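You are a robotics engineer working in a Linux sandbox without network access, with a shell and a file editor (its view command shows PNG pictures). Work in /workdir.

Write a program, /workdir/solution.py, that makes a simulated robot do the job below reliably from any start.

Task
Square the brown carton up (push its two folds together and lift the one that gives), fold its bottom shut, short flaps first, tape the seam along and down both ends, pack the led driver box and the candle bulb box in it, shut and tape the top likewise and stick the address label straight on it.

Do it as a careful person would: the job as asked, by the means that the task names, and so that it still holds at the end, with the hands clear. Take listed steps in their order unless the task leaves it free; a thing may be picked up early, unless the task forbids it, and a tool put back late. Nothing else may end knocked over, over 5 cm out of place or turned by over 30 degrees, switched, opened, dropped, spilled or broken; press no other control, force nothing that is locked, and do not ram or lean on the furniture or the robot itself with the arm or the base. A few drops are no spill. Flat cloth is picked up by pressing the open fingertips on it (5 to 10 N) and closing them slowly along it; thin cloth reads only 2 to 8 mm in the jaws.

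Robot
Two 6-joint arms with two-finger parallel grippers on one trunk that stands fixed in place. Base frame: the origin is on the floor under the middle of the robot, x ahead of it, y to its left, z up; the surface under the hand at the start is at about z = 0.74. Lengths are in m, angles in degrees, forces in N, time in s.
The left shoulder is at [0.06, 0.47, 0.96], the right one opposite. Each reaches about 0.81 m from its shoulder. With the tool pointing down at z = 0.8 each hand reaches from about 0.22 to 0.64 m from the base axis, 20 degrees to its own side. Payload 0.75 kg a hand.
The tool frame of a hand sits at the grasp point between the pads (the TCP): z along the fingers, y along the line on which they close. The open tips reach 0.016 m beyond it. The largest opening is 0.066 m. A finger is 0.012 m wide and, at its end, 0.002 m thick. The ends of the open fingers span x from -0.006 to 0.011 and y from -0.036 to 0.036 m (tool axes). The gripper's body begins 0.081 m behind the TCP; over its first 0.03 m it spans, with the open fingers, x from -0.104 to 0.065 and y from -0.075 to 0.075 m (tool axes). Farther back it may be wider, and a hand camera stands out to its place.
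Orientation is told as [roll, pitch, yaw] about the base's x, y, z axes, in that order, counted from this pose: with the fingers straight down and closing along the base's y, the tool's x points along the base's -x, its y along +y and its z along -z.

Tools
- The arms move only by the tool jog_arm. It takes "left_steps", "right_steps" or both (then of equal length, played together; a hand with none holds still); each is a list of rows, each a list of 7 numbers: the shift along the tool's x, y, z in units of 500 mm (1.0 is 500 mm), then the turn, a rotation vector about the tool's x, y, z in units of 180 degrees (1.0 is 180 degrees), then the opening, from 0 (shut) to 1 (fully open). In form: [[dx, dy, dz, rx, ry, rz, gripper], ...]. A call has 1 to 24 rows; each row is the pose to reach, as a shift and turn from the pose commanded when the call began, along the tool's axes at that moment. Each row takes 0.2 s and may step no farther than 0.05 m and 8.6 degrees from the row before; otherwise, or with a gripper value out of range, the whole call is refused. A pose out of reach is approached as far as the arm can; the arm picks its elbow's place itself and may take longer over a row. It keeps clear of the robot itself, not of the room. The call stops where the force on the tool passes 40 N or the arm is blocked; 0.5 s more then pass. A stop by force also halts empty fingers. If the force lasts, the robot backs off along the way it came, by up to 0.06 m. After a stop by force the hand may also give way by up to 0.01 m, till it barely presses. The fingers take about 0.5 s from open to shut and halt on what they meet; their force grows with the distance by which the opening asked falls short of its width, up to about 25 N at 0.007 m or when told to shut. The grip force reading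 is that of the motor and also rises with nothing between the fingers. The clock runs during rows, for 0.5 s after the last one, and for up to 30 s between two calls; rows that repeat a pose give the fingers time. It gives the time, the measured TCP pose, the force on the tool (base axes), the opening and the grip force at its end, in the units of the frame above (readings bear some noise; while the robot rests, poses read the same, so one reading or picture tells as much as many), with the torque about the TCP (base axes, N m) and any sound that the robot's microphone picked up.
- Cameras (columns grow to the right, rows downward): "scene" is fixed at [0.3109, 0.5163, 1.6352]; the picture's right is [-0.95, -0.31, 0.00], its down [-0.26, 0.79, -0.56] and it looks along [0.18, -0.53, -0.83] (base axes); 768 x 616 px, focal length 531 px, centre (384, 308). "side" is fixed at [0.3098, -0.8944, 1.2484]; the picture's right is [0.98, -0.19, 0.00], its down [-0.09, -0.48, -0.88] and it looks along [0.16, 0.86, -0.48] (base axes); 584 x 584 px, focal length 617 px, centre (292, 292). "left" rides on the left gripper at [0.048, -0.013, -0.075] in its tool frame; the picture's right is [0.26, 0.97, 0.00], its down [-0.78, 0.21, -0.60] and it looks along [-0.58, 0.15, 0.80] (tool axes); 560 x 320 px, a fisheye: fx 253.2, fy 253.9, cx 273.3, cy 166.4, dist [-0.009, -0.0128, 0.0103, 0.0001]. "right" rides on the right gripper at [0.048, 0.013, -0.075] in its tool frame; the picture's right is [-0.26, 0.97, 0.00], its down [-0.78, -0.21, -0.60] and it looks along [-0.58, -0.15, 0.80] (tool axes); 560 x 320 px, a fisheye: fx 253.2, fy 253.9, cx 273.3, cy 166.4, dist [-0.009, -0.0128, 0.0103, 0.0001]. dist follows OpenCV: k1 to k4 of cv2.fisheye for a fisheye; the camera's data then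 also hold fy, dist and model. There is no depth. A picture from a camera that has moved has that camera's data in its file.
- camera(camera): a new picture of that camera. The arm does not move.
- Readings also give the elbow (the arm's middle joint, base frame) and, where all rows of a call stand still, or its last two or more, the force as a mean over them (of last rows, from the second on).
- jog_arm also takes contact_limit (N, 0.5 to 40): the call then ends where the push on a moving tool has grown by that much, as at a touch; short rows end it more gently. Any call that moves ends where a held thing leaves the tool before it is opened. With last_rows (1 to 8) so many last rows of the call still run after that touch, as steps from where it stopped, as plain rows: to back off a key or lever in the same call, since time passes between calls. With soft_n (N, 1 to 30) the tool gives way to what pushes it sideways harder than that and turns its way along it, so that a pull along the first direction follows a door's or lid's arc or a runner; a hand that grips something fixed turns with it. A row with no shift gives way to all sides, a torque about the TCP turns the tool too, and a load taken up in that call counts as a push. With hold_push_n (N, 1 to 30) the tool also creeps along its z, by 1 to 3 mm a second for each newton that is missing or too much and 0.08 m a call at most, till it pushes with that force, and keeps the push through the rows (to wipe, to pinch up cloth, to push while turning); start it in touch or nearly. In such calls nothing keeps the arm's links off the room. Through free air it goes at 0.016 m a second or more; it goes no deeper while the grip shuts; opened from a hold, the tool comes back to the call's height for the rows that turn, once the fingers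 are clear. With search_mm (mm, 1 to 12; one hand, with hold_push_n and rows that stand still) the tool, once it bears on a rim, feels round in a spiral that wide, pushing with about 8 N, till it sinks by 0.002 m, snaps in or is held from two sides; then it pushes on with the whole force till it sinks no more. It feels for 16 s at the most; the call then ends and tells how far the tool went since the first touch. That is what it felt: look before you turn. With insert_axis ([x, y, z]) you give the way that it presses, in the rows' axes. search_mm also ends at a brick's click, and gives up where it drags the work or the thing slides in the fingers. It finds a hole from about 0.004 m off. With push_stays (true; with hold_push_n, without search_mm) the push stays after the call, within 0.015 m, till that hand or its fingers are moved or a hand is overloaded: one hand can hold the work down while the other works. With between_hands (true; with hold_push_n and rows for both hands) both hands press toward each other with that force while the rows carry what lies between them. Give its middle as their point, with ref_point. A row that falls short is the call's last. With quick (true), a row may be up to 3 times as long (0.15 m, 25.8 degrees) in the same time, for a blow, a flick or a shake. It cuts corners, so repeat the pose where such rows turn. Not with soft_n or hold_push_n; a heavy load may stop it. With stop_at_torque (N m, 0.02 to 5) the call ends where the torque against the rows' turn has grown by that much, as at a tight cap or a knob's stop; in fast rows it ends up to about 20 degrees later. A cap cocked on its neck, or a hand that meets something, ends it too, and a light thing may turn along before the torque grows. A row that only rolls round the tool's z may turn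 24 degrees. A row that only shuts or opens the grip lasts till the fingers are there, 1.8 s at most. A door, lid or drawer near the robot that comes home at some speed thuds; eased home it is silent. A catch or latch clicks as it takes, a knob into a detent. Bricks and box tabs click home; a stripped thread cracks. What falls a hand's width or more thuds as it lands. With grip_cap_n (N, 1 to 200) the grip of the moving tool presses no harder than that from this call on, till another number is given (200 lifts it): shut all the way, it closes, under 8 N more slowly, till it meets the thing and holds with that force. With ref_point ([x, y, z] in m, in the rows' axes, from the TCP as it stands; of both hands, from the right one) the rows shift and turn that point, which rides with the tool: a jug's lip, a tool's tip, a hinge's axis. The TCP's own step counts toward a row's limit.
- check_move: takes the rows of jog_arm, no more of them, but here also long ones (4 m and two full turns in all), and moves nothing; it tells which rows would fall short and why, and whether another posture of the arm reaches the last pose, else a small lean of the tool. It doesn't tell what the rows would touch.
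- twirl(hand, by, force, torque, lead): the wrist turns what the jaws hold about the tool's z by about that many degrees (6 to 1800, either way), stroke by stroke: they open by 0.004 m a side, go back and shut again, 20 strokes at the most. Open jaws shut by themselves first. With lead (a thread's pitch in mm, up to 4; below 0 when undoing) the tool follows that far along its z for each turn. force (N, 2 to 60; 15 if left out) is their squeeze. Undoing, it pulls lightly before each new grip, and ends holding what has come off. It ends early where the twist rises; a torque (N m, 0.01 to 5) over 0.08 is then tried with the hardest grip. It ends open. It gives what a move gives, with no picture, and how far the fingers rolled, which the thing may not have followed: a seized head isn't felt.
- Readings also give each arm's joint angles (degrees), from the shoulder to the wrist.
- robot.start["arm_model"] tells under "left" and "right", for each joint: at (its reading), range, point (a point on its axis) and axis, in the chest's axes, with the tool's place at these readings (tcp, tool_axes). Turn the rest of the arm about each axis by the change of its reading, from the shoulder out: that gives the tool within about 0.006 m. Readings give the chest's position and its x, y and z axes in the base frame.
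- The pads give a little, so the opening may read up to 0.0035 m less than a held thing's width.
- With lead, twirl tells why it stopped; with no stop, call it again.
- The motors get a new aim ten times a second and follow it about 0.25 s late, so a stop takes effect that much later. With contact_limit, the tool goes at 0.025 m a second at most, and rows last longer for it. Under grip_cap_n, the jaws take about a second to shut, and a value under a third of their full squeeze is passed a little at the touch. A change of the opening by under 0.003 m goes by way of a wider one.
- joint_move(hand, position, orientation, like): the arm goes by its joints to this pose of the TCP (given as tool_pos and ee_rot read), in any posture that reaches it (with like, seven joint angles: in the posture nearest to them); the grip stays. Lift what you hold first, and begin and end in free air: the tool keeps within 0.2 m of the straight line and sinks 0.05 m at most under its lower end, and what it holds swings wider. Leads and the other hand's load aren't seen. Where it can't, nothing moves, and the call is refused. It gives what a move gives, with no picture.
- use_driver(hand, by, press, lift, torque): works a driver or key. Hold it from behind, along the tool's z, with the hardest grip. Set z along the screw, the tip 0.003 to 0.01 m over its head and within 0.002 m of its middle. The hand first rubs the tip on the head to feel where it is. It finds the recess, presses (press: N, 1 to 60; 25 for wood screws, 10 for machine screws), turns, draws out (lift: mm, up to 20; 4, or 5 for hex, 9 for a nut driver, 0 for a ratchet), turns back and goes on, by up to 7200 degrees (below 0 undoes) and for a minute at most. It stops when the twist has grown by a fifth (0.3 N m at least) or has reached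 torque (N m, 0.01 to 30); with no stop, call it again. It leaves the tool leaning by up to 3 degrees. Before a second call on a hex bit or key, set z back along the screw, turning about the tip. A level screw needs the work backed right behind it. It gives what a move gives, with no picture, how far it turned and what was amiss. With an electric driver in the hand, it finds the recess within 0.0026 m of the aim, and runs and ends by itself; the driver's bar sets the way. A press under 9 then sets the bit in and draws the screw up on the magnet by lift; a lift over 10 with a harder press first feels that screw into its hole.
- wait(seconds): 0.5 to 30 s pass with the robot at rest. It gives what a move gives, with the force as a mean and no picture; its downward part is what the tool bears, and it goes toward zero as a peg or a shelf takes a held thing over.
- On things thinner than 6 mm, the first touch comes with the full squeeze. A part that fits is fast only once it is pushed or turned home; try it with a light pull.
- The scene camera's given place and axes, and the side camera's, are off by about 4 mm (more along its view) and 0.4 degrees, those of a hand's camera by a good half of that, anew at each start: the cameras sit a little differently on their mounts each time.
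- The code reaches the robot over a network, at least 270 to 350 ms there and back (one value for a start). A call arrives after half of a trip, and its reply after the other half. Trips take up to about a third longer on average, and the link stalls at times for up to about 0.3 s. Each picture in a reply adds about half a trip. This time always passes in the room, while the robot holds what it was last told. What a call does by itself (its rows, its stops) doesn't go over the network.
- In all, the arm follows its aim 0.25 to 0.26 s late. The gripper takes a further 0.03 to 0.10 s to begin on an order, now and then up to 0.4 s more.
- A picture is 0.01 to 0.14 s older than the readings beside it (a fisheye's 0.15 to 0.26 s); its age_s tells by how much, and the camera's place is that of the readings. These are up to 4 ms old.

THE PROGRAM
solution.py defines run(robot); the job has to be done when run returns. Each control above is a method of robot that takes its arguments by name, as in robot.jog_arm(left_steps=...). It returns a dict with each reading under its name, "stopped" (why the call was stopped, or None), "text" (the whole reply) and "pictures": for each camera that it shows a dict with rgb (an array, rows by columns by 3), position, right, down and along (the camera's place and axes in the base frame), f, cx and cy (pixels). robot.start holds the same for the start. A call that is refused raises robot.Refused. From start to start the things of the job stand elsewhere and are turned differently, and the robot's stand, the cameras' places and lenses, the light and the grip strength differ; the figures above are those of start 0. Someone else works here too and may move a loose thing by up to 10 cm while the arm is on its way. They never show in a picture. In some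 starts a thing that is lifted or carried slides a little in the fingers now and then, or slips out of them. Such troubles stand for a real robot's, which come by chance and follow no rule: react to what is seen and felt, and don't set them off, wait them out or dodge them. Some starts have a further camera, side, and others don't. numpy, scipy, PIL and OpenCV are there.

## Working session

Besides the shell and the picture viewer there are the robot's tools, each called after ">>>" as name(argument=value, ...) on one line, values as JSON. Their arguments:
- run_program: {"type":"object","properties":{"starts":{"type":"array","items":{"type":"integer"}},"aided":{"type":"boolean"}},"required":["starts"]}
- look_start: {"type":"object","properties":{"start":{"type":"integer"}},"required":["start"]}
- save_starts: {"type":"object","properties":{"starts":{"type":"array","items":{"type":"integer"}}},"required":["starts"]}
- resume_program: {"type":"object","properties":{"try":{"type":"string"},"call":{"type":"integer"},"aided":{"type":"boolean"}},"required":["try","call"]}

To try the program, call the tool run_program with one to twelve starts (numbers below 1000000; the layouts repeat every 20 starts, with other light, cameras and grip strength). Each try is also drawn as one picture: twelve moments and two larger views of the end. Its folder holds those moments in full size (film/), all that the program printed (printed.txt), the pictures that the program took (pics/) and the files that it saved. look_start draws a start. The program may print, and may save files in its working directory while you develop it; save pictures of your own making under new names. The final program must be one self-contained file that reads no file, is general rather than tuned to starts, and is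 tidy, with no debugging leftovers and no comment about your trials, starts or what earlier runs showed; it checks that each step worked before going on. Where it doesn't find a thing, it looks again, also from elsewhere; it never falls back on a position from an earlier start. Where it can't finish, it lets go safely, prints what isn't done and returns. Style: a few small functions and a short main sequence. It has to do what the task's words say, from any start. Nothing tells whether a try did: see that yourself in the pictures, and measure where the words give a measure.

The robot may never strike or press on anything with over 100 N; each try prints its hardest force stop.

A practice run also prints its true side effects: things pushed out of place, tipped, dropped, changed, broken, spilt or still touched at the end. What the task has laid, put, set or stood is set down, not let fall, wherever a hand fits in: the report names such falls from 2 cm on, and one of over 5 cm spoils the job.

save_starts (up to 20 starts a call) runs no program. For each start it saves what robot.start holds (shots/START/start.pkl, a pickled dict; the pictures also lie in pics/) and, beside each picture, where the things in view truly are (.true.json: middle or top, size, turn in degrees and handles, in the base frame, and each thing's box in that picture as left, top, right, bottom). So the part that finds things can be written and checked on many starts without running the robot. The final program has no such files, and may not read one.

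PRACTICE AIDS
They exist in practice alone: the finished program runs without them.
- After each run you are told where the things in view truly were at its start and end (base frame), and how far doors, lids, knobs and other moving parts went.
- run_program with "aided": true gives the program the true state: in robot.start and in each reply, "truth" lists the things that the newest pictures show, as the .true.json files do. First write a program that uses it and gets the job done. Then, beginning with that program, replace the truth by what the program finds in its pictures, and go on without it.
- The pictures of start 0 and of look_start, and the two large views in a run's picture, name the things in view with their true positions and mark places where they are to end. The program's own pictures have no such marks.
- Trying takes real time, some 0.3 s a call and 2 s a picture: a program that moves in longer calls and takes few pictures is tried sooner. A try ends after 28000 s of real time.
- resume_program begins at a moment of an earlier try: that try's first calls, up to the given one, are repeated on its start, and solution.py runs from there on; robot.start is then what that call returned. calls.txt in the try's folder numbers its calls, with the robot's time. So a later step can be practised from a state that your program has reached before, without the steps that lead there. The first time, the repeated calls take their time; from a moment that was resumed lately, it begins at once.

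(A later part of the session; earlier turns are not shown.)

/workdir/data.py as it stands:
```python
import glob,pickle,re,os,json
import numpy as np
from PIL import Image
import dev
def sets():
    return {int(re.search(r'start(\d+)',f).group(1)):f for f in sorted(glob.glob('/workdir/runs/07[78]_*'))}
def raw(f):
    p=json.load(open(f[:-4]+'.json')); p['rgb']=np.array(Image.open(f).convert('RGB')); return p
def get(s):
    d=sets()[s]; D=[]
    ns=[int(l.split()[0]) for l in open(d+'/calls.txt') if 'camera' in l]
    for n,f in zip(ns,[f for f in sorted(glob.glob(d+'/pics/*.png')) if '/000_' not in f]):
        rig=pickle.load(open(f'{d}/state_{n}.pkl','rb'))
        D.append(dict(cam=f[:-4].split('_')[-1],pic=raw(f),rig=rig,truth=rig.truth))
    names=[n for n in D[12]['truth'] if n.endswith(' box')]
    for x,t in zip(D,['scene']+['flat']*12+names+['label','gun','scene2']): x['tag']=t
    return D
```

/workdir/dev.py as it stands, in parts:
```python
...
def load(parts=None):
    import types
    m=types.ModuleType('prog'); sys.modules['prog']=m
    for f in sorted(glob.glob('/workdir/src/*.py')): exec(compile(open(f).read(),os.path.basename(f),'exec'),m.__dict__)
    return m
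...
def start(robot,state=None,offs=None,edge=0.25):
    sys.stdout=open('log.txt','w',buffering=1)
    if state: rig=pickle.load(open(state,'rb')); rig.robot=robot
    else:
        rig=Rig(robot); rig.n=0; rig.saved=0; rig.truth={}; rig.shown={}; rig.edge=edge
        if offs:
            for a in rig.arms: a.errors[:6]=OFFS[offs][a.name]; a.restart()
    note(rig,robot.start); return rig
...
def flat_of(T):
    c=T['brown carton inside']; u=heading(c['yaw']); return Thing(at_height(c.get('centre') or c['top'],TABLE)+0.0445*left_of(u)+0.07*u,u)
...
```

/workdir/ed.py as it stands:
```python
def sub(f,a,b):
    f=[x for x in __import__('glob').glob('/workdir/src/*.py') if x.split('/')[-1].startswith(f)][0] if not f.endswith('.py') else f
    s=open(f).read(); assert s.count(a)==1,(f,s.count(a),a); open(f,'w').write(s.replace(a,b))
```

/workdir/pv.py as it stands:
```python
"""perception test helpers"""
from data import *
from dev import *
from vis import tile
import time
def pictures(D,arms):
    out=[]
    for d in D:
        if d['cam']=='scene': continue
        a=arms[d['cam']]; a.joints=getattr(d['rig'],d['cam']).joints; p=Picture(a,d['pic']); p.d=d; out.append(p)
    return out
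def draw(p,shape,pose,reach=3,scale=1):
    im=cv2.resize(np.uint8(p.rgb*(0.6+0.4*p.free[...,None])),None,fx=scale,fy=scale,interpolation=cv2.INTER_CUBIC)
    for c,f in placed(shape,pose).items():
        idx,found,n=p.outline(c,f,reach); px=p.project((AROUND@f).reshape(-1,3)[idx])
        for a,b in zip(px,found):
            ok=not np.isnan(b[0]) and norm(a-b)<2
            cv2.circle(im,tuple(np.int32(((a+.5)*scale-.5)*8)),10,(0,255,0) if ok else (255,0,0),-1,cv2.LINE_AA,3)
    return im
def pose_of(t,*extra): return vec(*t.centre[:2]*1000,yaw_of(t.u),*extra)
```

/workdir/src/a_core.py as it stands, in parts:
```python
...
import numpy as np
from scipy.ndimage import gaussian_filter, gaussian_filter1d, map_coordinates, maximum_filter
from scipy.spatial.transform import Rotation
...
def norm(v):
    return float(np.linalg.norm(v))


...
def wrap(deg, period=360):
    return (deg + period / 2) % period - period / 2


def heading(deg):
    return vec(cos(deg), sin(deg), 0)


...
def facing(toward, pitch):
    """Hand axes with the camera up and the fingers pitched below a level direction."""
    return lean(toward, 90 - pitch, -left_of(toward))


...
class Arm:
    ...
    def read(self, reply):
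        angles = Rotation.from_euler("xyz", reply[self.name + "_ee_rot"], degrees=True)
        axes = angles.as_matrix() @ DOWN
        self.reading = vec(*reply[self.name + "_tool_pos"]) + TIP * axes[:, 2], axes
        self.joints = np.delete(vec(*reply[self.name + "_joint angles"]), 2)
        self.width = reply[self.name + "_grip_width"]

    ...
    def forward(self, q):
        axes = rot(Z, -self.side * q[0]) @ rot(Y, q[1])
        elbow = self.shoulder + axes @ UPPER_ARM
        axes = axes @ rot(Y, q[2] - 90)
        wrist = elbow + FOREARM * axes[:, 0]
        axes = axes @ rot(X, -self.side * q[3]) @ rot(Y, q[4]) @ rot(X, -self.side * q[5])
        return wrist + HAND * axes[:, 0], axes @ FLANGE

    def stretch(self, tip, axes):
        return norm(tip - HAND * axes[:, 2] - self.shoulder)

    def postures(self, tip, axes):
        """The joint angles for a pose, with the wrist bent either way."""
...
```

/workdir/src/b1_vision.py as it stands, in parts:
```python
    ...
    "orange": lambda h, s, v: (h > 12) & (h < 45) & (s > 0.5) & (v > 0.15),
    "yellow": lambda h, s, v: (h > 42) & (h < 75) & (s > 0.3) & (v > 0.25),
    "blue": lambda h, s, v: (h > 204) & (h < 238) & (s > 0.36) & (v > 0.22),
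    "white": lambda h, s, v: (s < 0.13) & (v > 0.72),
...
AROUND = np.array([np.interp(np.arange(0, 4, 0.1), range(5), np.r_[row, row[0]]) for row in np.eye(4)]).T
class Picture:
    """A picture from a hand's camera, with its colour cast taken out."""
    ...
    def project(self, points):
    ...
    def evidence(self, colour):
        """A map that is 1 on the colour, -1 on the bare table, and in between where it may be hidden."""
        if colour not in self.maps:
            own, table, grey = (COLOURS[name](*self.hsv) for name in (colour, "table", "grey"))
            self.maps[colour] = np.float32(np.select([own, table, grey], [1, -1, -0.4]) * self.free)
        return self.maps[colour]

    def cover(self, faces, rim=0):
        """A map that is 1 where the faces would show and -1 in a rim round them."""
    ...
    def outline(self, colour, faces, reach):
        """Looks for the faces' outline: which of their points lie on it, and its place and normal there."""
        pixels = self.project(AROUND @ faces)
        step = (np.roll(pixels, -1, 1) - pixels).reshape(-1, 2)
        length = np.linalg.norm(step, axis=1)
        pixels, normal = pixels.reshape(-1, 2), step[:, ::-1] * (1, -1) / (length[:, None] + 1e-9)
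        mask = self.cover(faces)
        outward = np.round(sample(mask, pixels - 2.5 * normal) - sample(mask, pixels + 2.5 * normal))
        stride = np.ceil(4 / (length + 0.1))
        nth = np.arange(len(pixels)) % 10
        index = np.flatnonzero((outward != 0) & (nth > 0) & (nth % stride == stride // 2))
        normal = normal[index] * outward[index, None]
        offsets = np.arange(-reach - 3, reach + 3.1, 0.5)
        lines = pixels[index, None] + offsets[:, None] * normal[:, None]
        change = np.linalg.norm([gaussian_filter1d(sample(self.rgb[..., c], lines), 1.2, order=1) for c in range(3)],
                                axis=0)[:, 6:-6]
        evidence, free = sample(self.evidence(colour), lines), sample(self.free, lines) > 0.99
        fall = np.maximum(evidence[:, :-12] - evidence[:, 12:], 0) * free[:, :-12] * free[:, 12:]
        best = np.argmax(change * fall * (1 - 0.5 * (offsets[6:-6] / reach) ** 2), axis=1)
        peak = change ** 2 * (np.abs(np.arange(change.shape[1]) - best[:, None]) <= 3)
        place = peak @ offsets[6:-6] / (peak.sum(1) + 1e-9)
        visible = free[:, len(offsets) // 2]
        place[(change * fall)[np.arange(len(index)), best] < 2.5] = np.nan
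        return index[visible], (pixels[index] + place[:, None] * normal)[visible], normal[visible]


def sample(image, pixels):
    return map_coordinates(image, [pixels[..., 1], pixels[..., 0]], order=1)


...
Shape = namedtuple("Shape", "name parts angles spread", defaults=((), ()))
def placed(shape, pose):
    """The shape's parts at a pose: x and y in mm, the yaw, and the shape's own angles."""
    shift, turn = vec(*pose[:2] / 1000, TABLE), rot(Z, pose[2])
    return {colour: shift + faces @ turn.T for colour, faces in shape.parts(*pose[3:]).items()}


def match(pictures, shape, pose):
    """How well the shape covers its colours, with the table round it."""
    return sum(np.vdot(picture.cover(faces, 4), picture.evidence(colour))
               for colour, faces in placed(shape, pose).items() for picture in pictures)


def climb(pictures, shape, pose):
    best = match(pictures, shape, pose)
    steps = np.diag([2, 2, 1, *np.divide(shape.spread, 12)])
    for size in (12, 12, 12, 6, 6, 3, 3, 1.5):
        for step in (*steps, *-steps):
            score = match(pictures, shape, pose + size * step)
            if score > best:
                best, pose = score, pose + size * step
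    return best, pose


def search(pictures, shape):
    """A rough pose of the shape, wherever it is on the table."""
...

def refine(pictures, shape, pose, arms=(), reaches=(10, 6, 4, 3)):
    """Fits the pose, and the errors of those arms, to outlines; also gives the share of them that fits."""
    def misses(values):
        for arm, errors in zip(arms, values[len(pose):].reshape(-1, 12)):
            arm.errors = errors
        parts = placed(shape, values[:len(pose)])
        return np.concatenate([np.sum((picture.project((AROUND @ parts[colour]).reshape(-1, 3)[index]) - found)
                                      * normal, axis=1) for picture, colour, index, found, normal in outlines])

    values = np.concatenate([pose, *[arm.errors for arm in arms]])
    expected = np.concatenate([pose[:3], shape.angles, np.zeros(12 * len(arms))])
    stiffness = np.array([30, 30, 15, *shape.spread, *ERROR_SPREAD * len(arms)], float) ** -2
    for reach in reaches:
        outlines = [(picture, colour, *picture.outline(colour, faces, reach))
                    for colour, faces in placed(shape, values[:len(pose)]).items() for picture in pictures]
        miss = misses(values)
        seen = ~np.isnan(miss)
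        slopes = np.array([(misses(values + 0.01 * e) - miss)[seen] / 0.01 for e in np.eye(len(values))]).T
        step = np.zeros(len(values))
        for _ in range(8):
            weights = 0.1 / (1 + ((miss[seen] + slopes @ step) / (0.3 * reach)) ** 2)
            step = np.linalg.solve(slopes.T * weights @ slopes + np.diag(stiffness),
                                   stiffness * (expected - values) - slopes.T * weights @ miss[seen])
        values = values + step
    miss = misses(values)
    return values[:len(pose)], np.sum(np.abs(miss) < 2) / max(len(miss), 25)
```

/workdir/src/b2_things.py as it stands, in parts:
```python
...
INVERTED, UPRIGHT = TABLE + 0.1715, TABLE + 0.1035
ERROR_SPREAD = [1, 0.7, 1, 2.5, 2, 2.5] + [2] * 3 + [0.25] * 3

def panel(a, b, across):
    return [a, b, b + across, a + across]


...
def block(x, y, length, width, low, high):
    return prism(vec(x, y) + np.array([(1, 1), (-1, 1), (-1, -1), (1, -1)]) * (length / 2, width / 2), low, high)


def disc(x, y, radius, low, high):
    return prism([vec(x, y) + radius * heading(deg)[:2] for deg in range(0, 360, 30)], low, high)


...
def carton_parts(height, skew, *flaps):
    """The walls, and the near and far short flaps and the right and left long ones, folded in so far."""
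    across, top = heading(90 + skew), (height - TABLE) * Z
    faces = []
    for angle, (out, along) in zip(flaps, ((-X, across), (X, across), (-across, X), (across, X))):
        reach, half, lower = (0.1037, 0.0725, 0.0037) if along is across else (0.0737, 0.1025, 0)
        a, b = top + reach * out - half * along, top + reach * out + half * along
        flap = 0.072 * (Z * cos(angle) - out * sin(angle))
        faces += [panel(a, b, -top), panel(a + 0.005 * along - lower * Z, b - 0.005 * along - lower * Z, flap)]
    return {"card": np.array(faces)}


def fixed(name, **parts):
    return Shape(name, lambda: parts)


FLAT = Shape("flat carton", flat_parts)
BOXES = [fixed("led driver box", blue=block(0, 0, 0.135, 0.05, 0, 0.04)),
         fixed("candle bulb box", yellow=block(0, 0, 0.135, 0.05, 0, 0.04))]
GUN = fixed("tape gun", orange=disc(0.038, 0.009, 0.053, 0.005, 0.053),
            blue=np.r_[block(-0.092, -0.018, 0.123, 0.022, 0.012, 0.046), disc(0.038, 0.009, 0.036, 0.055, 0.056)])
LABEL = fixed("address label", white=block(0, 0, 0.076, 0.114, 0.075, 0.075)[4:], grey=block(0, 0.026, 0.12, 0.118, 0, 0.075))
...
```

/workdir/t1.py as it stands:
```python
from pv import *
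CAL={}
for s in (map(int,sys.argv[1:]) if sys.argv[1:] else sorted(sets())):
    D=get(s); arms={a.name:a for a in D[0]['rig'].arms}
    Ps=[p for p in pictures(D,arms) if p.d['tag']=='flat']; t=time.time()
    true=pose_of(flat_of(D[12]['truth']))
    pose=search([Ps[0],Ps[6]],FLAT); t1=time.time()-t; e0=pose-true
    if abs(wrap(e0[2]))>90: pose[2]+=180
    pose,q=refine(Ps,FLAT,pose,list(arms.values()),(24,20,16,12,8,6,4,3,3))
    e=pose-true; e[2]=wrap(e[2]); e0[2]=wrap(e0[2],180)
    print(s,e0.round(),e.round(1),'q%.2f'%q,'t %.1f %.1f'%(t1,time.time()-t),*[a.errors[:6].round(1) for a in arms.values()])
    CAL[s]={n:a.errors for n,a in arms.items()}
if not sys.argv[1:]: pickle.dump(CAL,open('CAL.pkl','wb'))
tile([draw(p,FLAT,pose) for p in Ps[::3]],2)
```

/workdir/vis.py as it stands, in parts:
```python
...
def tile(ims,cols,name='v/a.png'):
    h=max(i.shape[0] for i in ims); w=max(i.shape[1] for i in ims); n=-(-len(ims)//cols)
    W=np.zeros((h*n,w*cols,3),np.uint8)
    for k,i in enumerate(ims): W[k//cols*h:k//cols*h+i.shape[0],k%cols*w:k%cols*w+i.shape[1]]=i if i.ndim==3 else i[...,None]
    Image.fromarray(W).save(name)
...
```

```bash
cd /workdir; cat > t2.py <<'EOF'
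from pv import *
from scipy.optimize import least_squares
CAL=pickle.load(open('CAL.pkl','rb')); TR={}; E=[]
for s in sorted(sets()):
    D=get(s); arms={a.name:a for a in D[0]['rig'].arms}
    for n,a in arms.items(): a.errors=CAL[s][n].copy()
    Ps=[p for p in pictures(D,arms) if p.d['tag']=='flat']
    true=pose_of(flat_of(D[12]['truth'])); pose,q=refine(Ps,FLAT,true,(),(10,6,4,3,3))
    f=placed(FLAT,pose)['lit card']; pts=(AROUND@placed(FLAT,true)['lit card']).reshape(-1,3); TR[s]={}; out=f'{s:2d}'
    for n,a in arms.items():
        O=[(p,*p.outline('lit card',f,3)) for p in Ps if p.arm is a]
        def res(e):
            a.errors=e; return np.r_[np.nan_to_num(np.concatenate([((p.project(pts[i])-fo)*no).sum(1) for p,i,fo,no in O])),3*e/ERROR_SPREAD]
        e=least_squares(res,a.errors,loss='soft_l1').x; r=res(e); TR[s][n]=e; E.append(e)
        d=np.array([a.forward(p.joints+e[:6])[0]-a.forward(p.joints)[0] for p,*_ in O])*1e3
        out+=f" | {np.sqrt(np.mean(r[:-12]**2)):.2f} {e[:6].round(1)} tip{d.mean(0).round()}"
    print(out)
pickle.dump(TR,open('TR.pkl','wb')); E=np.array(E); print(E.mean(0).round(2),E.std(0).round(2)); w,V=np.linalg.eigh(E[:,:6].T@E[:,:6]/len(E)); print(np.sqrt(w).round(2)); print(V.T.round(2))
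EOF
python3 t2.py
```

```text
 0 | 0.61 [ 0.5  0.2 -0.2 -1.8  0.2  6.5] tip[-2.  0. -2.] | 0.39 [ 0.4  0.1  0.  -1.3 -0.1 -3.9] tip[-2.  1. -2.]
 1 | 0.79 [-0.5  0.1 -0.7 -0.1  1.9  1.5] tip[-1.  3.  3.] | 0.50 [ 0.3 -0.1  0.5 -0.8 -1.  -3.4] tip[-1.  1. -2.]
 2 | 0.74 [ 0.   0.5 -0.5  0.1 -0.1 -3. ] tip[ 2. -2. -1.] | 0.63 [ 1.  -0.   0.1 -2.4 -0.2  1. ] tip[-4.  2. -2.]
 3 | 0.64 [ 0.6  0.1 -0.2  0.1 -1.1 -0.8] tip[-1. -5.  0.] | 0.73 [ 0.5  0.4 -0.2 -1.  -0.2  3.8] tip[-1.  2. -2.]
 4 | 1.04 [ 2.6 -0.1  0.1 -6.1 -1.6  1. ] tip[-6. -6. -9.] | 0.76 [-1.2 -0.  -0.4  2.3  2.2  3.7] tip[ 4. -7.  2.]
 5 | 0.52 [ 0.3  0.  -0.4 -1.4  1.4 -5.4] tip[-2.  2.  1.] | 1.13 [ 0.1  0.9 -1.3 -2.1  3.1 -0.5] tip[-1. -3. -2.]
 6 | 0.66 [ 0.5 -0.  -0.  -1.3 -0.  -0.8] tip[-2. -0. -2.] | 0.77 [-0.  -0.4  0.3 -0.3  1.1  2.5] tip[-2. -3.  0.]
 7 | 0.74 [ 0.   0.1 -0.7 -1.4  2.3 -2.1] tip[-4.  2.  1.] | 0.42 [-0.3 -0.  -0.1  1.3 -0.6 -4. ] tip[2. 1. 2.]
 8 | 0.58 [ 1.6  0.3  0.1 -3.7 -2.  -3.6] tip[-3. -6. -6.] | 0.82 [ 0.3  0.3  0.2  0.6 -2.7  0.9] tip[ 3.  5. -2.]
 9 | 0.56 [ 1.9 -0.  -0.2 -4.8  0.4  2.6] tip[-6.  0. -3.] | 0.66 [ 0.5  0.5 -0.4 -0.  -1.6  1. ] tip[-1.  7. -1.]
11 | 0.46 [ 1.5  0.   0.  -3.3 -0.9  2.3] tip[-5. -4. -2.] | 0.57 [-1.   0.  -0.2  2.1  1.   0.9] tip[ 3. -3.  2.]
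12 | 0.55 [ 1.  -0.3 -0.5 -3.7  1.7 -1.7] tip[-8.  1. -0.] | 0.76 [ 0.9  0.2 -0.3 -2.  -1.3  2.8] tip[-4.  6.  2.]
13 | 0.53 [-1.  -0.6  0.4  3.1 -0.3 -0.9] tip[3. 0. 5.] | 0.69 [-0.7  0.  -0.2  1.3  1.  -1.5] tip[ 3. -3.  1.]
14 | 0.96 [-0.8  0.1 -0.9  1.7  1.9 -3.1] tip[1. 0. 7.] | 0.39 [-0.2 -0.3  0.3  0.8 -0.4  2.8] tip[ 1. -1.  2.]
15 | 0.56 [-0.6  0.1  0.   2.5 -0.5 -2.4] tip[ 4. -2.  3.] | 0.62 [ 0.3  0.1 -0.2 -2.1  1.6  3. ] tip[-3. -3. -2.]
16 | 0.66 [-0.2  0.5 -0.3  1.7 -0.1  3.1] tip[ 3. -3.  1.] | 0.45 [-0.3  0.  -0.4  0.7  1.5  0.8] tip[-0. -2.  1.]
17 | 0.60 [ 0.1  0.6 -0.7  0.1  0.6  2.4] tip[ 2. -1.  0.] | 0.66 [ 0.3 -0.1  0.7 -0.2 -2.8  2.2] tip[ 1.  4. -0.]
18 | 0.66 [-0.9 -0.5  0.4  2.5 -0.  -1.7] tip[2. 1. 5.] | 0.64 [-1.5 -0.3  0.   4.3  0.7  4.2] tip[ 7. -6.  5.]
[ 0.17  0.06 -0.16 -0.41  0.14  0.29 -0.53  0.14  0.42  0.01 -0.    0.  ] [0.87 0.3  0.41 2.26 1.39 2.79 1.66 1.41 2.98 0.15 0.18 0.01]
[0.11 0.16 0.41 1.44 2.45 2.81]
[[ 0.62  0.46  0.55  0.21  0.23 -0.01]
 [ 0.67 -0.58 -0.39  0.23  0.06 -0.  ]
 [-0.15 -0.67  0.7  -0.11  0.15  0.  ]
 [ 0.13 -0.04  0.22  0.15 -0.95  0.  ]
 [-0.35 -0.03  0.02  0.93  0.1   0.11]
 [-0.04 -0.01  0.    0.1   0.01 -0.99]]
```

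```bash
cd /workdir; python3 - <<'EOF'
from ed import sub
f='src/b1_vision.py'
sub(f,'''    stiffness = np.array([30, 30, 15, *shape.spread, *ERROR_SPREAD * len(arms)], float) ** -2
''','''    stiffness = block_diag(np.diag(vec(30, 30, 15, *shape.spread) ** -2), *[arm.error_stiffness() for arm in arms])
''')
sub(f,'''slopes + np.diag(stiffness),
                                   stiffness * (expected''','''slopes + stiffness,
                                   stiffness @ (expected''')
sub(f,'weights = 0.1 /','weights = WT[0] /')
sub('a','from scipy.ndimage','from scipy.linalg import block_diag\nfrom scipy.ndimage')
sub('a','''    def stretch(self''','''    def error_stiffness(self):
        """How unlikely each error is: the hand may be read some degrees off, but its tip only by millimetres."""
        q = vec(0, 30, 75, 0, 75, 0)
        shifts = np.array([self.forward(q + e[:6])[0] - self.forward(q)[0] for e in np.eye(12)]) / WT[1]
        return shifts @ shifts.T + np.diag(vec(1, 0.4, 0.5, 2.5, 1.5, 3, 2, 2, 3, 0.25, 0.25, 0.25) ** -2)

    def stretch(self''')
sub('src/b2_things.py','ERROR_SPREAD = [1, 0.7, 1, 2.5, 2, 2.5] + [2] * 3 + [0.25] * 3','WT=[0.1,0.003]')
EOF
cat > t3.py <<'EOF'
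from pv import *
TR=pickle.load(open('TR.pkl','rb'))
a=Arm('left',pickle.load(open('shots/10/start.pkl','rb'))); E=np.array([e[:6] for v in TR.values() for e in v.values()])
best=sorted((np.sqrt(np.mean([norm(a.forward(q+e)[0]-a.forward(q)[0])**2 for e in E]))*1e3,q.tolist()) for q in [vec(0,q1,q2,0,q4,0) for q1 in(10,25,40,55) for q2 in(45,60,75,90,105) for q4 in(40,55,70,85,100)]); print(best[:3])
S={}
for s in sorted(sets()):
    D=get(s); arms={a.name:a for a in D[0]['rig'].arms}; Ps=[p for p in pictures(D,arms) if p.d['tag']=='flat']
    for p in Ps: p.evidence('lit card'); p.hsv=None; p.d=None
    S[s]=Ps,arms,pose_of(flat_of(D[12]['truth']))
for wt,tp,views in((.1,1,range(6)),(.1,.003,range(6)),(.03,.003,range(6)),(.01,.003,range(6)),(.03,.002,range(6)),(.03,.003,(0,1,2,3)),(.03,.003,(1,2,3)),(.03,.003,(0,))):
    WT[:]=wt,tp; A=[];R=[]
    for s,(Ps,arms,true) in S.items():
        for a in arms.values(): a.errors=np.zeros(12)
        pose,q=refine([Ps[i+k] for i in views for k in(0,6)],FLAT,true+[5,5,2],list(arms.values()),(24,20,16,12,8,6,4,3,3)); A.append(pose-true)
        c=vec(*true[:2]/1e3,.8)
        for n,a in arms.items():
            for ax in(facing(-a.side*Y,80),facing(-a.side*Y,35),facing(X,55),facing(heading(-a.side*45),20)):
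                p=c+0.07*a.side*Y
                if a.stretch(p,ax)>.585: continue
                q=a.postures(p,ax)[0]; R.append((a.forward(q+TR[s][n][:6]-a.errors[:6])[0]-p)*1e3+np.r_[(pose-true)[:2],0])
    print(wt,tp,list(views),'abs',np.sqrt(np.mean(np.square(A),0)).round(1),np.abs(A).max(0).round(1),'rel',np.sqrt(np.mean(np.square(R),0)).round(1),np.abs(R).max(0).round(1))
EOF
python3 t3.py
```

```text
[(np.float64(4.469421814324646), [0.0, 55.0, 105.0, 0.0, 40.0, 0.0]), (np.float64(4.544964887197225), [0.0, 40.0, 105.0, 0.0, 40.0, 0.0]), (np.float64(4.756638396213262), [0.0, 55.0, 90.0, 0.0, 40.0, 0.0])]
0.1 1 [0, 1, 2, 3, 4, 5] abs [3.4 3.1 0.6] [7.2 6.9 1.2] rel [1.3 1.5 1.8] [4.2 4.2 4.8]
0.1 0.003 [0, 1, 2, 3, 4, 5] abs [2.7 1.3 0.5] [5.6 2.9 0.9] rel [0.9 1.2 1.7] [2.4 2.9 4.1]
0.03 0.003 [0, 1, 2, 3, 4, 5] abs [2.  1.1 0.5] [4.5 2.2 0.8] rel [1.1 1.4 2. ] [3.4 4.1 4.5]
0.01 0.003 [0, 1, 2, 3, 4, 5] abs [4.1 2.5 1.4] [15.3  6.5  3.6] rel [5.  5.6 3.3] [29.1 29.5 12.4]
0.03 0.002 [0, 1, 2, 3, 4, 5] abs [1.3 1.8 0.6] [2.2 3.1 1.2] rel [2.  2.1 2.3] [9.7 8.5 6.2]
0.03 0.003 [0, 1, 2, 3] abs [1.4 1.7 0.8] [2.6 3.7 1.9] rel [2.6 3.1 2.7] [ 9.9 12.7  8.1]
0.03 0.003 [1, 2, 3] abs [2.  2.4 1.2] [3.7 5.4 3.4] rel [3.2 4.  3.1] [10.2 17.6  8.8]
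0.03 0.003 [0] abs [5.7 3.9 1.9] [16.7 10.5  3.7] rel [7.4 8.3 4. ] [35.3 35.3 14.1]
```

```bash
cd /workdir; python3 - <<'EOF'
from ed import sub
sub('a','q = vec(0, 30, 75, 0, 75, 0)','q = vec(0, 45, 100, 0, 45, 0)')
sub('t3.py',"((.1,1,range(6)),(.1,.003,range(6)),(.03,.003,range(6)),(.01,.003,range(6)),(.03,.002,range(6)),(.03,.003,(0,1,2,3)),(.03,.003,(1,2,3)),(.03,.003,(0,)))","((.1,.003,range(6)),(.1,.002,range(6)),(.2,.002,range(6)),(.2,.002,(0,1,2,3)),(.2,.002,(1,2,3,4)),(.2,.002,(1,2,3)),(.2,.002,(0,3)),(.2,.002,(0,)))")
EOF
python3 t3.py
```

```text
[(np.float64(4.469421814324646), [0.0, 55.0, 105.0, 0.0, 40.0, 0.0]), (np.float64(4.544964887197225), [0.0, 40.0, 105.0, 0.0, 40.0, 0.0]), (np.float64(4.756638396213262), [0.0, 55.0, 90.0, 0.0, 40.0, 0.0])]
0.1 0.003 [0, 1, 2, 3, 4, 5] abs [2.5 1.4 0.5] [4.9 3.4 0.9] rel [0.9 1.2 1.6] [2.6 3.1 3.7]
0.1 0.002 [0, 1, 2, 3, 4, 5] abs [1.9 1.2 0.4] [4.  2.6 0.8] rel [0.7 1.1 1.6] [1.8 2.5 3.3]
0.2 0.002 [0, 1, 2, 3, 4, 5] abs [2.3 1.2 0.5] [4.8 2.4 1.1] rel [0.9 1.1 1.4] [2.1 2.9 3.5]
0.2 0.002 [0, 1, 2, 3] abs [1.9 1.6 0.6] [3.9 4.  1.1] rel [1.2 1.8 1.8] [4.5 4.6 4.7]
0.2 0.002 [1, 2, 3, 4] abs [1.7 1.6 0.4] [3.5 4.1 1. ] rel [0.8 1.1 1.6] [2.4 2.7 3.4]
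0.2 0.002 [1, 2, 3] abs [1.7 2.  0.6] [3.7 4.7 1.1] rel [1.4 2.  2.1] [5.4 6.4 5.9]
0.2 0.002 [0, 3] abs [1.1 2.2 0.8] [2.4 3.7 1.5] rel [3.5 3.  2.7] [12.1 11.1  7.1]
0.2 0.002 [0] abs [3.4 1.5 1. ] [8.2 3.7 2.1] rel [6.1 4.3 3.2] [23.5 13.8  8.6]
```

```bash
cd /workdir; python3 - <<'EOF'
from ed import sub
sub('a','/ WT[1]','/ 0.002')
sub('src/b1_vision.py','WT[0] /','0.15 /')
sub('src/b2_things.py','WT=[0.1,0.003]\n','')
sub('src/b2_things.py','''def fixed(name''','''def tube_shape(angle):
    return Shape("opened carton", tube_parts, (angle,), (15,))


def carton_shape(height, shorts, longs):
    """The standing carton, its short and its long flaps folded in by about so much."""
    return Shape("carton", lambda *angles: carton_parts(height, *angles), (0, shorts, shorts, longs, longs),
                 (4, 10, 10, 15, 15))


def fixed(name''')
EOF
python3 t1.py >/dev/null; cat > t4.py <<'EOF'
from pv import *
st=pickle.load(open('shots/10/start.pkl','rb')); ims=[]
for f in sorted(glob.glob('runs/054_*/look_*.pkl')+glob.glob('runs/07[36]_*/look_*.pkl'),key=lambda f:int(f.split('look_')[1].split('_')[0])):
    L=pickle.load(open(f,'rb')); k=L['kind']
    if k not in('tube','carton'): continue
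    Ps=[]
    for d in L['pics']:
        if d.get('model')!='fisheye': continue
        n=min(('left','right'),key=lambda n:norm(Arm(n,st).forward(L['joints'][n])[0]-d['position']))
        a=Arm(n,st); a.joints=L['joints'][n]; a.errors=L['errors'][n]; Ps.append(Picture(a,d))
    T=L['true']; t=time.time()
    if k=='tube': sh=tube_shape(40 if T.angle<60 else 90); true=pose_of(T,T.angle)
    else:
        r=lambda v:min((0,-35,50,90),key=lambda x:abs(x-v.mean()))
        sh=carton_shape(T.centre[2],r(T.shorts),r(T.longs)); true=pose_of(T,T.skew,*T.shorts,*T.longs)
    p0=search(Ps,sh)
    if abs(wrap(p0[2]-true[2]))>90: print('flip',end=' '); p0[2]+=180
    p,q=refine(Ps,sh,p0); e=p-true; e[2]=wrap(e[2]); e0=p0-true; e0[2]=wrap(e0[2])
    print(f[5:8],f.split('look_')[1][:-4],true[3:].round(),e0[:4].round(),e.round(1),'q%.2f'%q,'%.1fs'%(time.time()-t))
    ims+=[draw(x,sh,p)[:260,80:480] for x in Ps]
tile(ims[:12],4); tile(ims[12:],4,'v/b.png')
EOF
python3 t4.py
```

```text
054 47_tube [31.] [  77. -103.  -86.    9.] [  92.9 -109.8  -91.4    5.9] q0.65 0.2s
flip 054 61_tube [82.] [ 0.  1.  1. 16.] [ 0.6 -1.  -0.4  0.1] q0.90 0.3s
flip 054 72_carton [ 0.  0. -0.  0.  0.] [13. 14. 76.  2.] [13.6 19.  67.6  8.8 -7.7  7.1  3.1  4.3] q0.29 0.6s
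flip 054 86_carton [ -2. 103. 103.   0.  -2.] [-1. -1.  1. -2.] [  1.5  -1.2   0.3  -0.1 -12.9 -12.8  -0.3   3.3] q0.91 0.6s
flip 054 96_carton [ -3. 103. 103.  46.  46.] [-12.   8.   1.  -2.] [  1.2  -0.2  -0.5   0.4 -12.8 -18.1   1.2   1.6] q0.88 0.6s
flip 073 147_carton [ -3. 103. 103.  91.  90.] [-1. -3. -0. -1.] [  1.6  -1.6  -0.3   0.3 -18.7 -12.8  -8.9  -4.5] q0.89 0.6s
flip 073 161_carton [-3. -0.  0.  1. -0.] [-2.  2.  0.  3.] [ 0.9 -0.2  0.2  5.2  1.7  1.3  0.3  3. ] q0.79 0.6s
flip 073 171_carton [ -3.  -0.   0. -35. -35.] [ -4.  -1. -63.   1.] [ -5.3  -4.2 -67.2   2.2   0.6   6.3  25.9  29.2] q0.19 0.5s
flip 073 187_carton [ -3.  -0.   0. -34. -34.] [ -9.  -0. -67.  -1.] [ -8.6  -1.5 -72.   -1.1   5.7  10.2   9.2  22.7] q0.23 0.5s
flip 073 204_carton [ -3.  -0.   0. -34. -34.] [-12.  -1.   4.   2.] [-9.1  6.5  1.5  8.6 -3.3  3.9 18.1 33.7] q0.33 0.5s
flip 073 227_carton [-3. 94. 88. 53. 46.] [-1. -1. -1.  2.] [ 1.2 -1.2 -0.2  5.8 -4.5  1.5 -4.8 11.9] q0.94 0.6s
flip 073 239_carton [-3. 94. 88. 53. 46.] [-7.  3. -1. -2.] [ 1.1 -0.5 -0.2  5.5 -4.5  1.5 -4.8 11.5] q0.94 0.6s
flip 076 286_carton [-3. 92. 90. 90. 90.] [-2.  0. -1.  3.] [ 0.5  0.1  0.1  6.3 -7.7  0.   0.3 -5.8] q0.87 0.6s
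```

View /workdir/v/a.png

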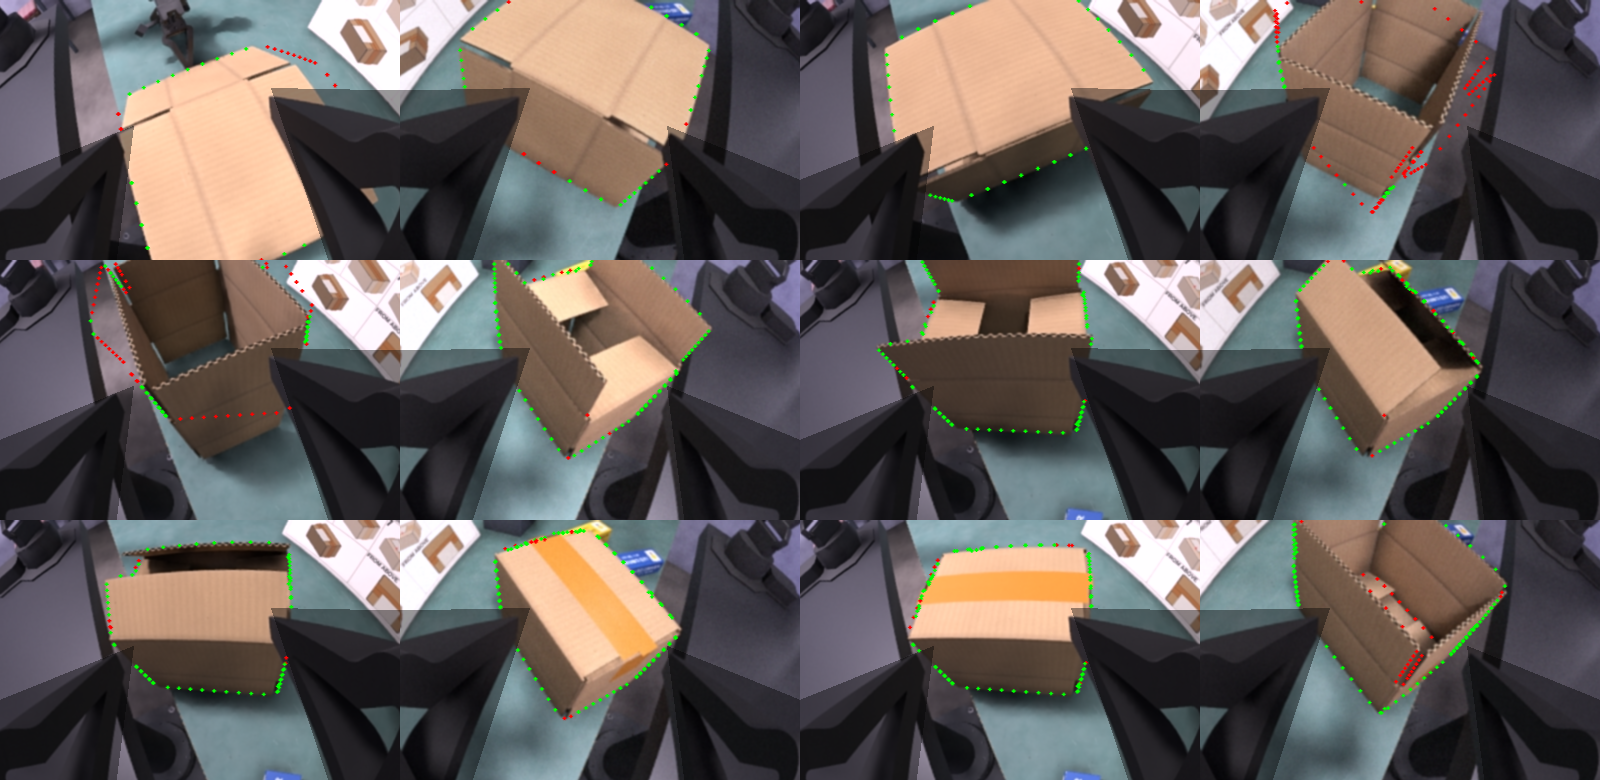

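```bash
cd /workdir; python3 - <<'EOF'
from ed import sub
f='src/b1_vision.py'
s=open(f).read(); a=s.index('def climb'); b=s.index('def refine')
s=s[:a]+'''def climb(pictures, shape, pose, sizes):
    """Shifts the pose in steps of those sizes for as long as it matches better."""
    best = match(pictures, shape, pose)
    steps = np.diag([2, 2, 1, *np.divide(shape.spread, 12)])[:4]
    for size, step in product(sizes, (*steps, *-steps)):
        while np.all(np.abs((pose + size * step)[3:] - shape.angles) <= 1.5 * vec(*shape.spread)):
            score = match(pictures, shape, pose + size * step)
            if score <= best:
                break
            best, pose = score, pose + size * step
    return best, pose


def search(pictures, shape):
    """The likeliest rough poses of the shape, wherever it is on the table."""
    colour, faces = next(iter(shape.parts(*shape.angles).items()))
    grid = np.moveaxis(np.mgrid[0.15:0.9:0.01, -0.7:0.6:0.01, :1], 0, 3)[:, :, 0] + (TABLE + faces[..., 2].mean()) * Z
    votes = sum(sample(picture.evidence(colour), picture.project(grid)) for picture in pictures)
    votes = gaussian_filter(votes, 60 * faces[..., :2].reshape(-1, 2).std(0).mean())
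    peaks = votes == maximum_filter(votes, 7)
    found = [climb(pictures, shape, vec(*1000 * spot[:2], yaw, *shape.angles), (12, 6))
             for spot in grid[peaks][np.argsort(-votes[peaks])[:2]] for yaw in range(0, 360, 40)]
    found.sort(key=lambda entry: -entry[0])
    return [climb(pictures, shape, pose, (6, 3, 1.5))[1] for _, pose in found[:3]]


'''+s[b:]+'''

def recognise(pictures, shape):
    """The pose of the shape in the pictures, and the share of its outline that fits there."""
    return max((refine(pictures, shape, pose) for pose in search(pictures, shape)), key=lambda fit: fit[1])
'''
open(f,'w').write(s)
sub(f,'        mask = self.cover(faces)\n','        mask = cv2.morphologyEx(self.cover(faces), cv2.MORPH_CLOSE, np.ones((7, 7), np.uint8))\n')
sub('src/b2_things.py','''    faces = []
    for angle, (out''','''    faces = [panel(-0.1 * X - 0.07 * across, 0.1 * X - 0.07 * across, 0.14 * across)] * (height == UPRIGHT)
    for angle, (out''')
sub('t4.py',"p0=search(Ps,sh)","p0,q=recognise(Ps,sh)")
sub('t4.py',"print('flip',end=' '); p0[2]+=180","p0[2]+=180; p0[4:]=p0[[5,4,7,6]] if k=='carton' else p0[4:]; p0[3]=p0[3] if k=='carton' else 180-p0[3]")
EOF
python3 t4.py; cat > t5.py <<'EOF'
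from pv import *
CAL=pickle.load(open('CAL.pkl','rb')); ims=[]; im2=[]
for s in sorted(sets()):
    D=get(s); arms={a.name:a for a in D[0]['rig'].arms}
    for n,a in arms.items(): a.errors=CAL[s][n].copy()
    for p in pictures(D[13:],arms):
        tag=p.d['tag']; sh={'label':LABEL,'gun':GUN,**{b.name:b for b in BOXES}}[tag]; T=p.d['truth'][{'label':'address label','gun':'blue tape gun'}.get(tag,tag)]
        t=time.time(); pose,q=recognise([p],sh); e=pose-vec(*vec(*T['centre'][:2])*1e3,T['yaw']); e[2]=wrap(e[2],180 if 'box' in tag else 360)
        print(s,tag[:3],e.round(1),'q%.2f'%q,end=' | ')
        c=np.int32(p.project(vec(*T['centre']))); x=np.clip(c[0]-90,0,380); y=np.clip(c[1]-75,0,170)
        (ims if 'box' in tag else im2).append(draw(p,sh,pose,scale=2)[2*y:2*y+300,2*x:2*x+360])
tile([cv2.resize(i,(240,200),interpolation=cv2.INTER_AREA) for i in ims[::2]],7); tile(im2,4,'v/b.png')
EOF
python3 t5.py
```

```text
054 47_tube [31.] [ 0.  2. -1.  0.] [ 0.2  2.1 -0.8  0.3] q0.91 0.2s
054 61_tube [82.] [ 1. -1. -0. -0.] [ 0.7 -0.8 -0.3 -0.1] q0.88 0.3s
0 led [-1.7 -0.4 -0.6] q0.88 | 1 led [ 303.9 -184.9  -60.6] q0.79 | 1 can [-0.7  0.3  0.9] q0.95 | 2 led [321.3 -89.2 -71.5] q0.59 | 2 can [ 3.7 16.9  0.4] q0.55 | 2 lab [-0.1 -0.1  0.3] q0.73 | 2 gun [-2.5  3.3  1.1] q0.86 | 3 led [ 313.5 -215.4  -21.7] q0.67 | 3 can [ 0.9 -0.9  0.1] q0.97 | 4 led [236.5 -91.2  50.2] q0.39 | 4 can [ 292. -425.   86.] q0.00 | 4 lab [-0.   1.  -1.5] q0.76 | 4 gun [-4.1 -1.1 -1.5] q0.71 | 5 led [-4.9 -3.1 -1.5] q0.92 | 6 led [-1.  -0.7  1.5] q0.95 | 7 led [ 327.7 -131.3   81.2] q0.39 | 7 can [406. 602.  76.] q0.00 | 7 lab [-1.5  4.  -0. ] q0.81 | 7 gun [-1.6  7.2  0.6] q0.75 | 8 led [302.8 -98.8  73.6] q0.57 | 9 led [1.9 2.4 0.5] q1.00 | 11 led [ 253.  -186.2   68.7] q0.55 | 11 can [289.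 617.  86.] q0.00 | 12 led [ 301.2 -167.   -54.9] q0.50 | 13 led [ 303.7 -161.5   -4.5] q0.37 | 14 led [-2.5  1.9  1.2] q0.96 | 14 can [-0.5  1.9  1. ] q1.00 | 15 led [ 292.3 -106.6   -2.6] q0.63 | 15 can [ 0.6 -1.  -0.7] q1.00 | 16 led [ 298.3 -121.3   69.7] q0.54 | 16 can [ 336. -407.  -79.] q0.00 | 17 led [ 295.3 -112.3  -71.3] q0.47 | 18 led [383. 218. -88.] q0.00 | 18 can [ 407. -509.   70.] q0.00 | 18 lab [-0.2  0.8 -0.8] q0.82 | 18 gun [-1.   0.4 -0.1] q0.77 | Traceback (most recent call last):
  File "/workdir/t4.py", line 16, in <module>
    p0,q=recognise(Ps,sh)
         ~~~~~~~~~^^^^^^^
  File "b1_vision.py", line 170, in recognise
  File "b1_vision.py", line 129, in search
  File "b2_things.py", line 64, in <lambda>
  File "b2_things.py", line 49, in carton_parts
TypeError: can't multiply sequence by non-int of type 'numpy.bool'
```

View /workdir/v/b.png

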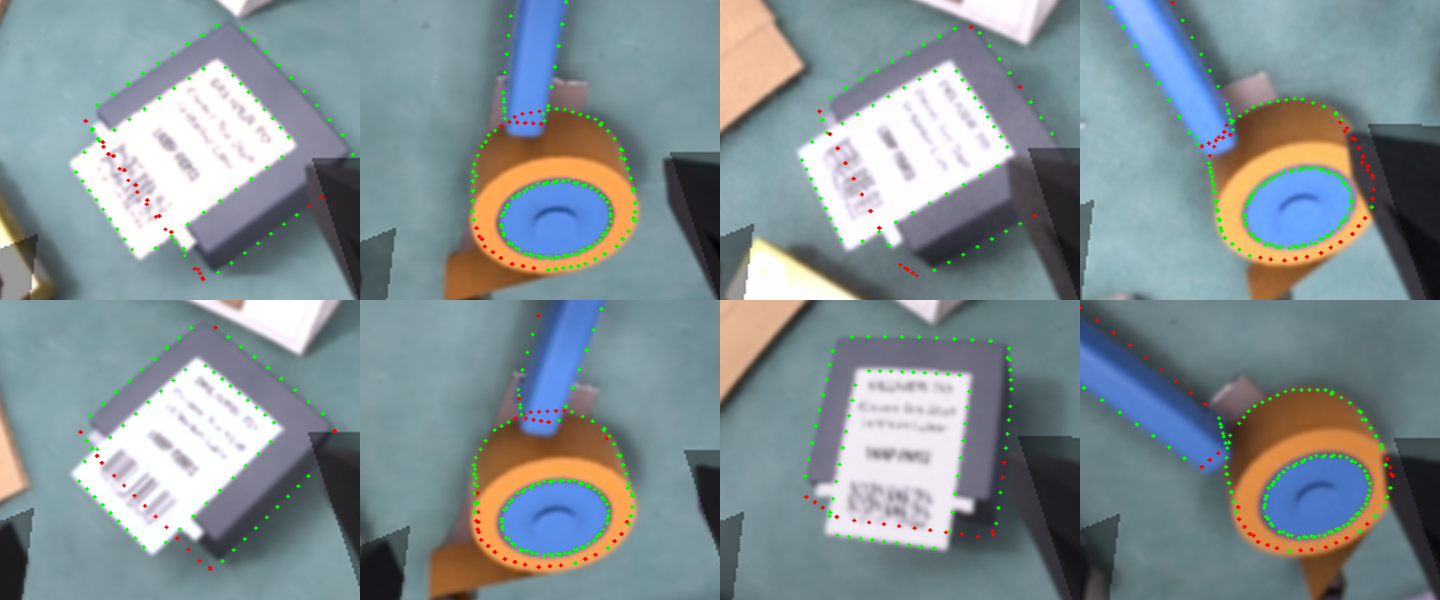

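```bash
cd /workdir; python3 - <<'EOF'
from ed import sub
sub('src/b2_things.py',"0.14 * across)] * (height == UPRIGHT)","0.14 * across)] if height < INVERTED else []")
f='src/b1_vision.py'
sub(f,"(h < 75) & (s > 0.3) & (v > 0.25)","(h < 75) & (s > np.where(v > 0.8, 0.17, 0.3)) & (v > 0.25)")
sub(f,"(h < 238) & (s > 0.36) & (v > 0.22)","(h < 238) & (s > np.where(v > 0.7, 0.14, 0.36)) & (v > 0.22)")
EOF
python3 t4.py | cut -c1-150; python3 t5.py; cat > t6.py <<'EOF'
from pv import *
from scipy.optimize import least_squares
TR=pickle.load(open('TR.pkl','rb')); Ps=[]
for s in (2,4,7,18):
    D=get(s); arms={a.name:a for a in D[0]['rig'].arms}
    for n,a in arms.items(): a.errors=TR[s][n].copy()
    T=D[16]['truth']['blue tape gun']
    for p in pictures(D[13:],arms): Ps.append((p,vec(*vec(*T['centre'][:2])*1e3,T['yaw']),s))
def mk(v):
    v=v/1e3
    return fixed('g',orange=disc(v[0],v[1],v[2],v[3],v[4]),blue=np.r_[block(v[5],v[6],v[7],v[8],v[9],v[10]),disc(v[0],v[1],v[11],v[12],v[12])])
v0=vec(38,9,53,5,53,-90,-18,126,22,12,46,36,56); x=np.r_[v0,np.zeros(12)]; off=lambda x,s:x[13:].reshape(4,3)[(2,4,7,18).index(s)]
for reach in(8,6,4,3,3):
    O=[(p,po,s,c,*p.outline(c,f,reach)) for p,po,s in Ps for c,f in placed(mk(x[:13]),po+off(x,s)).items()]
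    def res(x):
        sh=mk(x[:13]); return np.r_[np.nan_to_num(np.concatenate([((p.project((AROUND@placed(sh,po+off(x,s))[c]).reshape(-1,3)[i])-fo)*no).sum(1) for p,po,s,c,i,fo,no in O])),(x[:13]-v0)*.1,x[13:]*2]
    x=least_squares(res,x,loss='soft_l1',f_scale=.7,max_nfev=8).x
print(x.round(1))
EOF
echo; python3 t6.py
```

```text
054 47_tube [31.] [ 0.  2. -1.  0.] [ 0.2  2.1 -0.8  0.3] q0.91 0.2s
054 61_tube [82.] [ 1. -1. -0. -0.] [ 0.7 -0.8 -0.3 -0.1] q0.88 0.3s
054 72_carton [ 0.  0. -0.  0.  0.] [ 1. -1. -0. -0.] [ 0.7 -0.7 -0.1 -0.2  0.5 -0.3  0.3  0.4] q0.89 0.4s
054 86_carton [ -2. 103. 103.   0.  -2.] [ 1. -1.  0. -0.] [  1.5  -1.2   0.3  -0.1 -12.9 -12.8  -0.3   3.3] q0.92 0.4s
054 96_carton [ -3. 103. 103.  46.  46.] [ 1. -0. -0.  0.] [  1.3  -0.1  -0.6   0.3 -12.8 -12.8   1.3   1.6] q0.89 0.4s
073 147_carton [ -3. 103. 103.  91.  90.] [ 2. -2. -0.  0.] [  1.6  -1.5  -0.3   0.3 -12.8 -12.8  -0.7  -0.5] q0.89 0.4s
073 161_carton [-3. -0.  0.  1. -0.] [ 1. -1.  0.  5.] [ 1.2 -0.7 -0.   5.2 -0.7  1.6 -0.3  2.5] q0.92 0.4s
073 171_carton [ -3.  -0.   0. -35. -35.] [ 1. -1. -0.  5.] [ 1.  -0.8 -0.2  5.   1.8  1.9 -4.   1.8] q0.88 0.5s
073 187_carton [ -3.  -0.   0. -34. -34.] [ 1. -1. -0.  5.] [ 1.3 -0.6 -0.4  5.1  1.6  1.5  0.1  1.8] q0.87 0.6s
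073 204_carton [ -3.  -0.   0. -34. -34.] [ 1. -0. -0.  5.] [ 1.2 -0.4 -0.3  4.8  1.5  1.4 -0.   2.3] q0.88 0.5s
073 227_carton [-3. 94. 88. 53. 46.] [ 1. -1. -0.  6.] [ 1.1 -1.1 -0.2  5.8 -4.5  1.5 -4.9 11.5] q0.92 0.5s
073 239_carton [-3. 94. 88. 53. 46.] [ 1. -1. -0.  6.] [ 1.1 -0.6 -0.1  5.5 -4.5  1.5 -5.1 11.5] q0.95 0.6s
076 286_carton [-3. 92. 90. 90. 90.] [ 1. -0.  0.  6.] [ 0.8 -0.2  0.   6.1 -2.3  0.  -0.3 -0.2] q0.87 0.5s
0 led [-1.6 -0.4 -0.6] q0.86 | 1 led [ 303.9 -184.9  -60.6] q0.79 | 1 can [-0.8  0.2  0.9] q0.93 | 2 led [25.4 31.4  0.2] q0.69 | 2 can [ 4.7 20.8  0.4] q0.55 | 2 lab [-0.1 -0.1  0.3] q0.73 | 2 gun [-2.5  3.3  1.1] q0.86 | 3 led [ 0.5 -0.6  0.6] q1.00 | 3 can [ 0.9 -0.9  0.1] q0.96 | 4 led [236.8 -90.9  50.6] q0.40 | 4 can [ 0.6  1.9 -0.4] q0.95 | 4 lab [-0.   1.  -1.5] q0.76 | 4 gun [-4.2 -1.1 -1.5] q0.71 | 5 led [ 11.9 -30.   -1. ] q0.79 | 6 led [-1.  -0.7  1.5] q0.95 | 7 led [-1.1  1.5  0. ] q1.00 | 7 can [406. 602.  76.] q0.00 | 7 lab [-1.5  4.  -0. ] q0.81 | 7 gun [-1.6  7.2  0.6] q0.75 | 8 led [4.5 3.7 0.7] q0.94 | 9 led [1.8 2.3 0.5] q0.98 | 11 led [ 11.6 -31.8  -1.9] q0.56 | 11 can [-1.1 -0.4 -0.9] q1.00 | 12 led [ 9.6 16.2  0.1] q0.57 | 13 led [ 303.7 -161.5   -4.5] q0.37 | 14 led [-2.5  1.9  1.2] q0.96 | 14 can [-0.6  1.9  0.9] q1.00 | 15 led [ 0.4 -1.2 -0.7] q0.99 | 15 can [ 0.7 -1.  -0.7] q1.00 | 16 led [ 298.3 -121.3   69.7] q0.54 | 16 can [-1.3  1.5  0.6] q1.00 | 17 led [10.3 11.3 -0.1] q0.62 | 18 led [-0.3  2.1 -0.6] q0.93 | 18 can [ 407. -509.   70.] q0.00 | 18 lab [-0.2  0.8 -0.8] q0.82 | 18 gun [-1.   0.4 -0.1] q0.77 | 
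[ 37.7  10.9  55.    4.3  54.4 -86.7 -16.3 128.8  20.1  13.9  43.1  38.4  53.    0.4   0.2   0.3  -2.3  -1.9  -0.3   1.    2.2  -0.    0.2  -2.6  -0.2]
```

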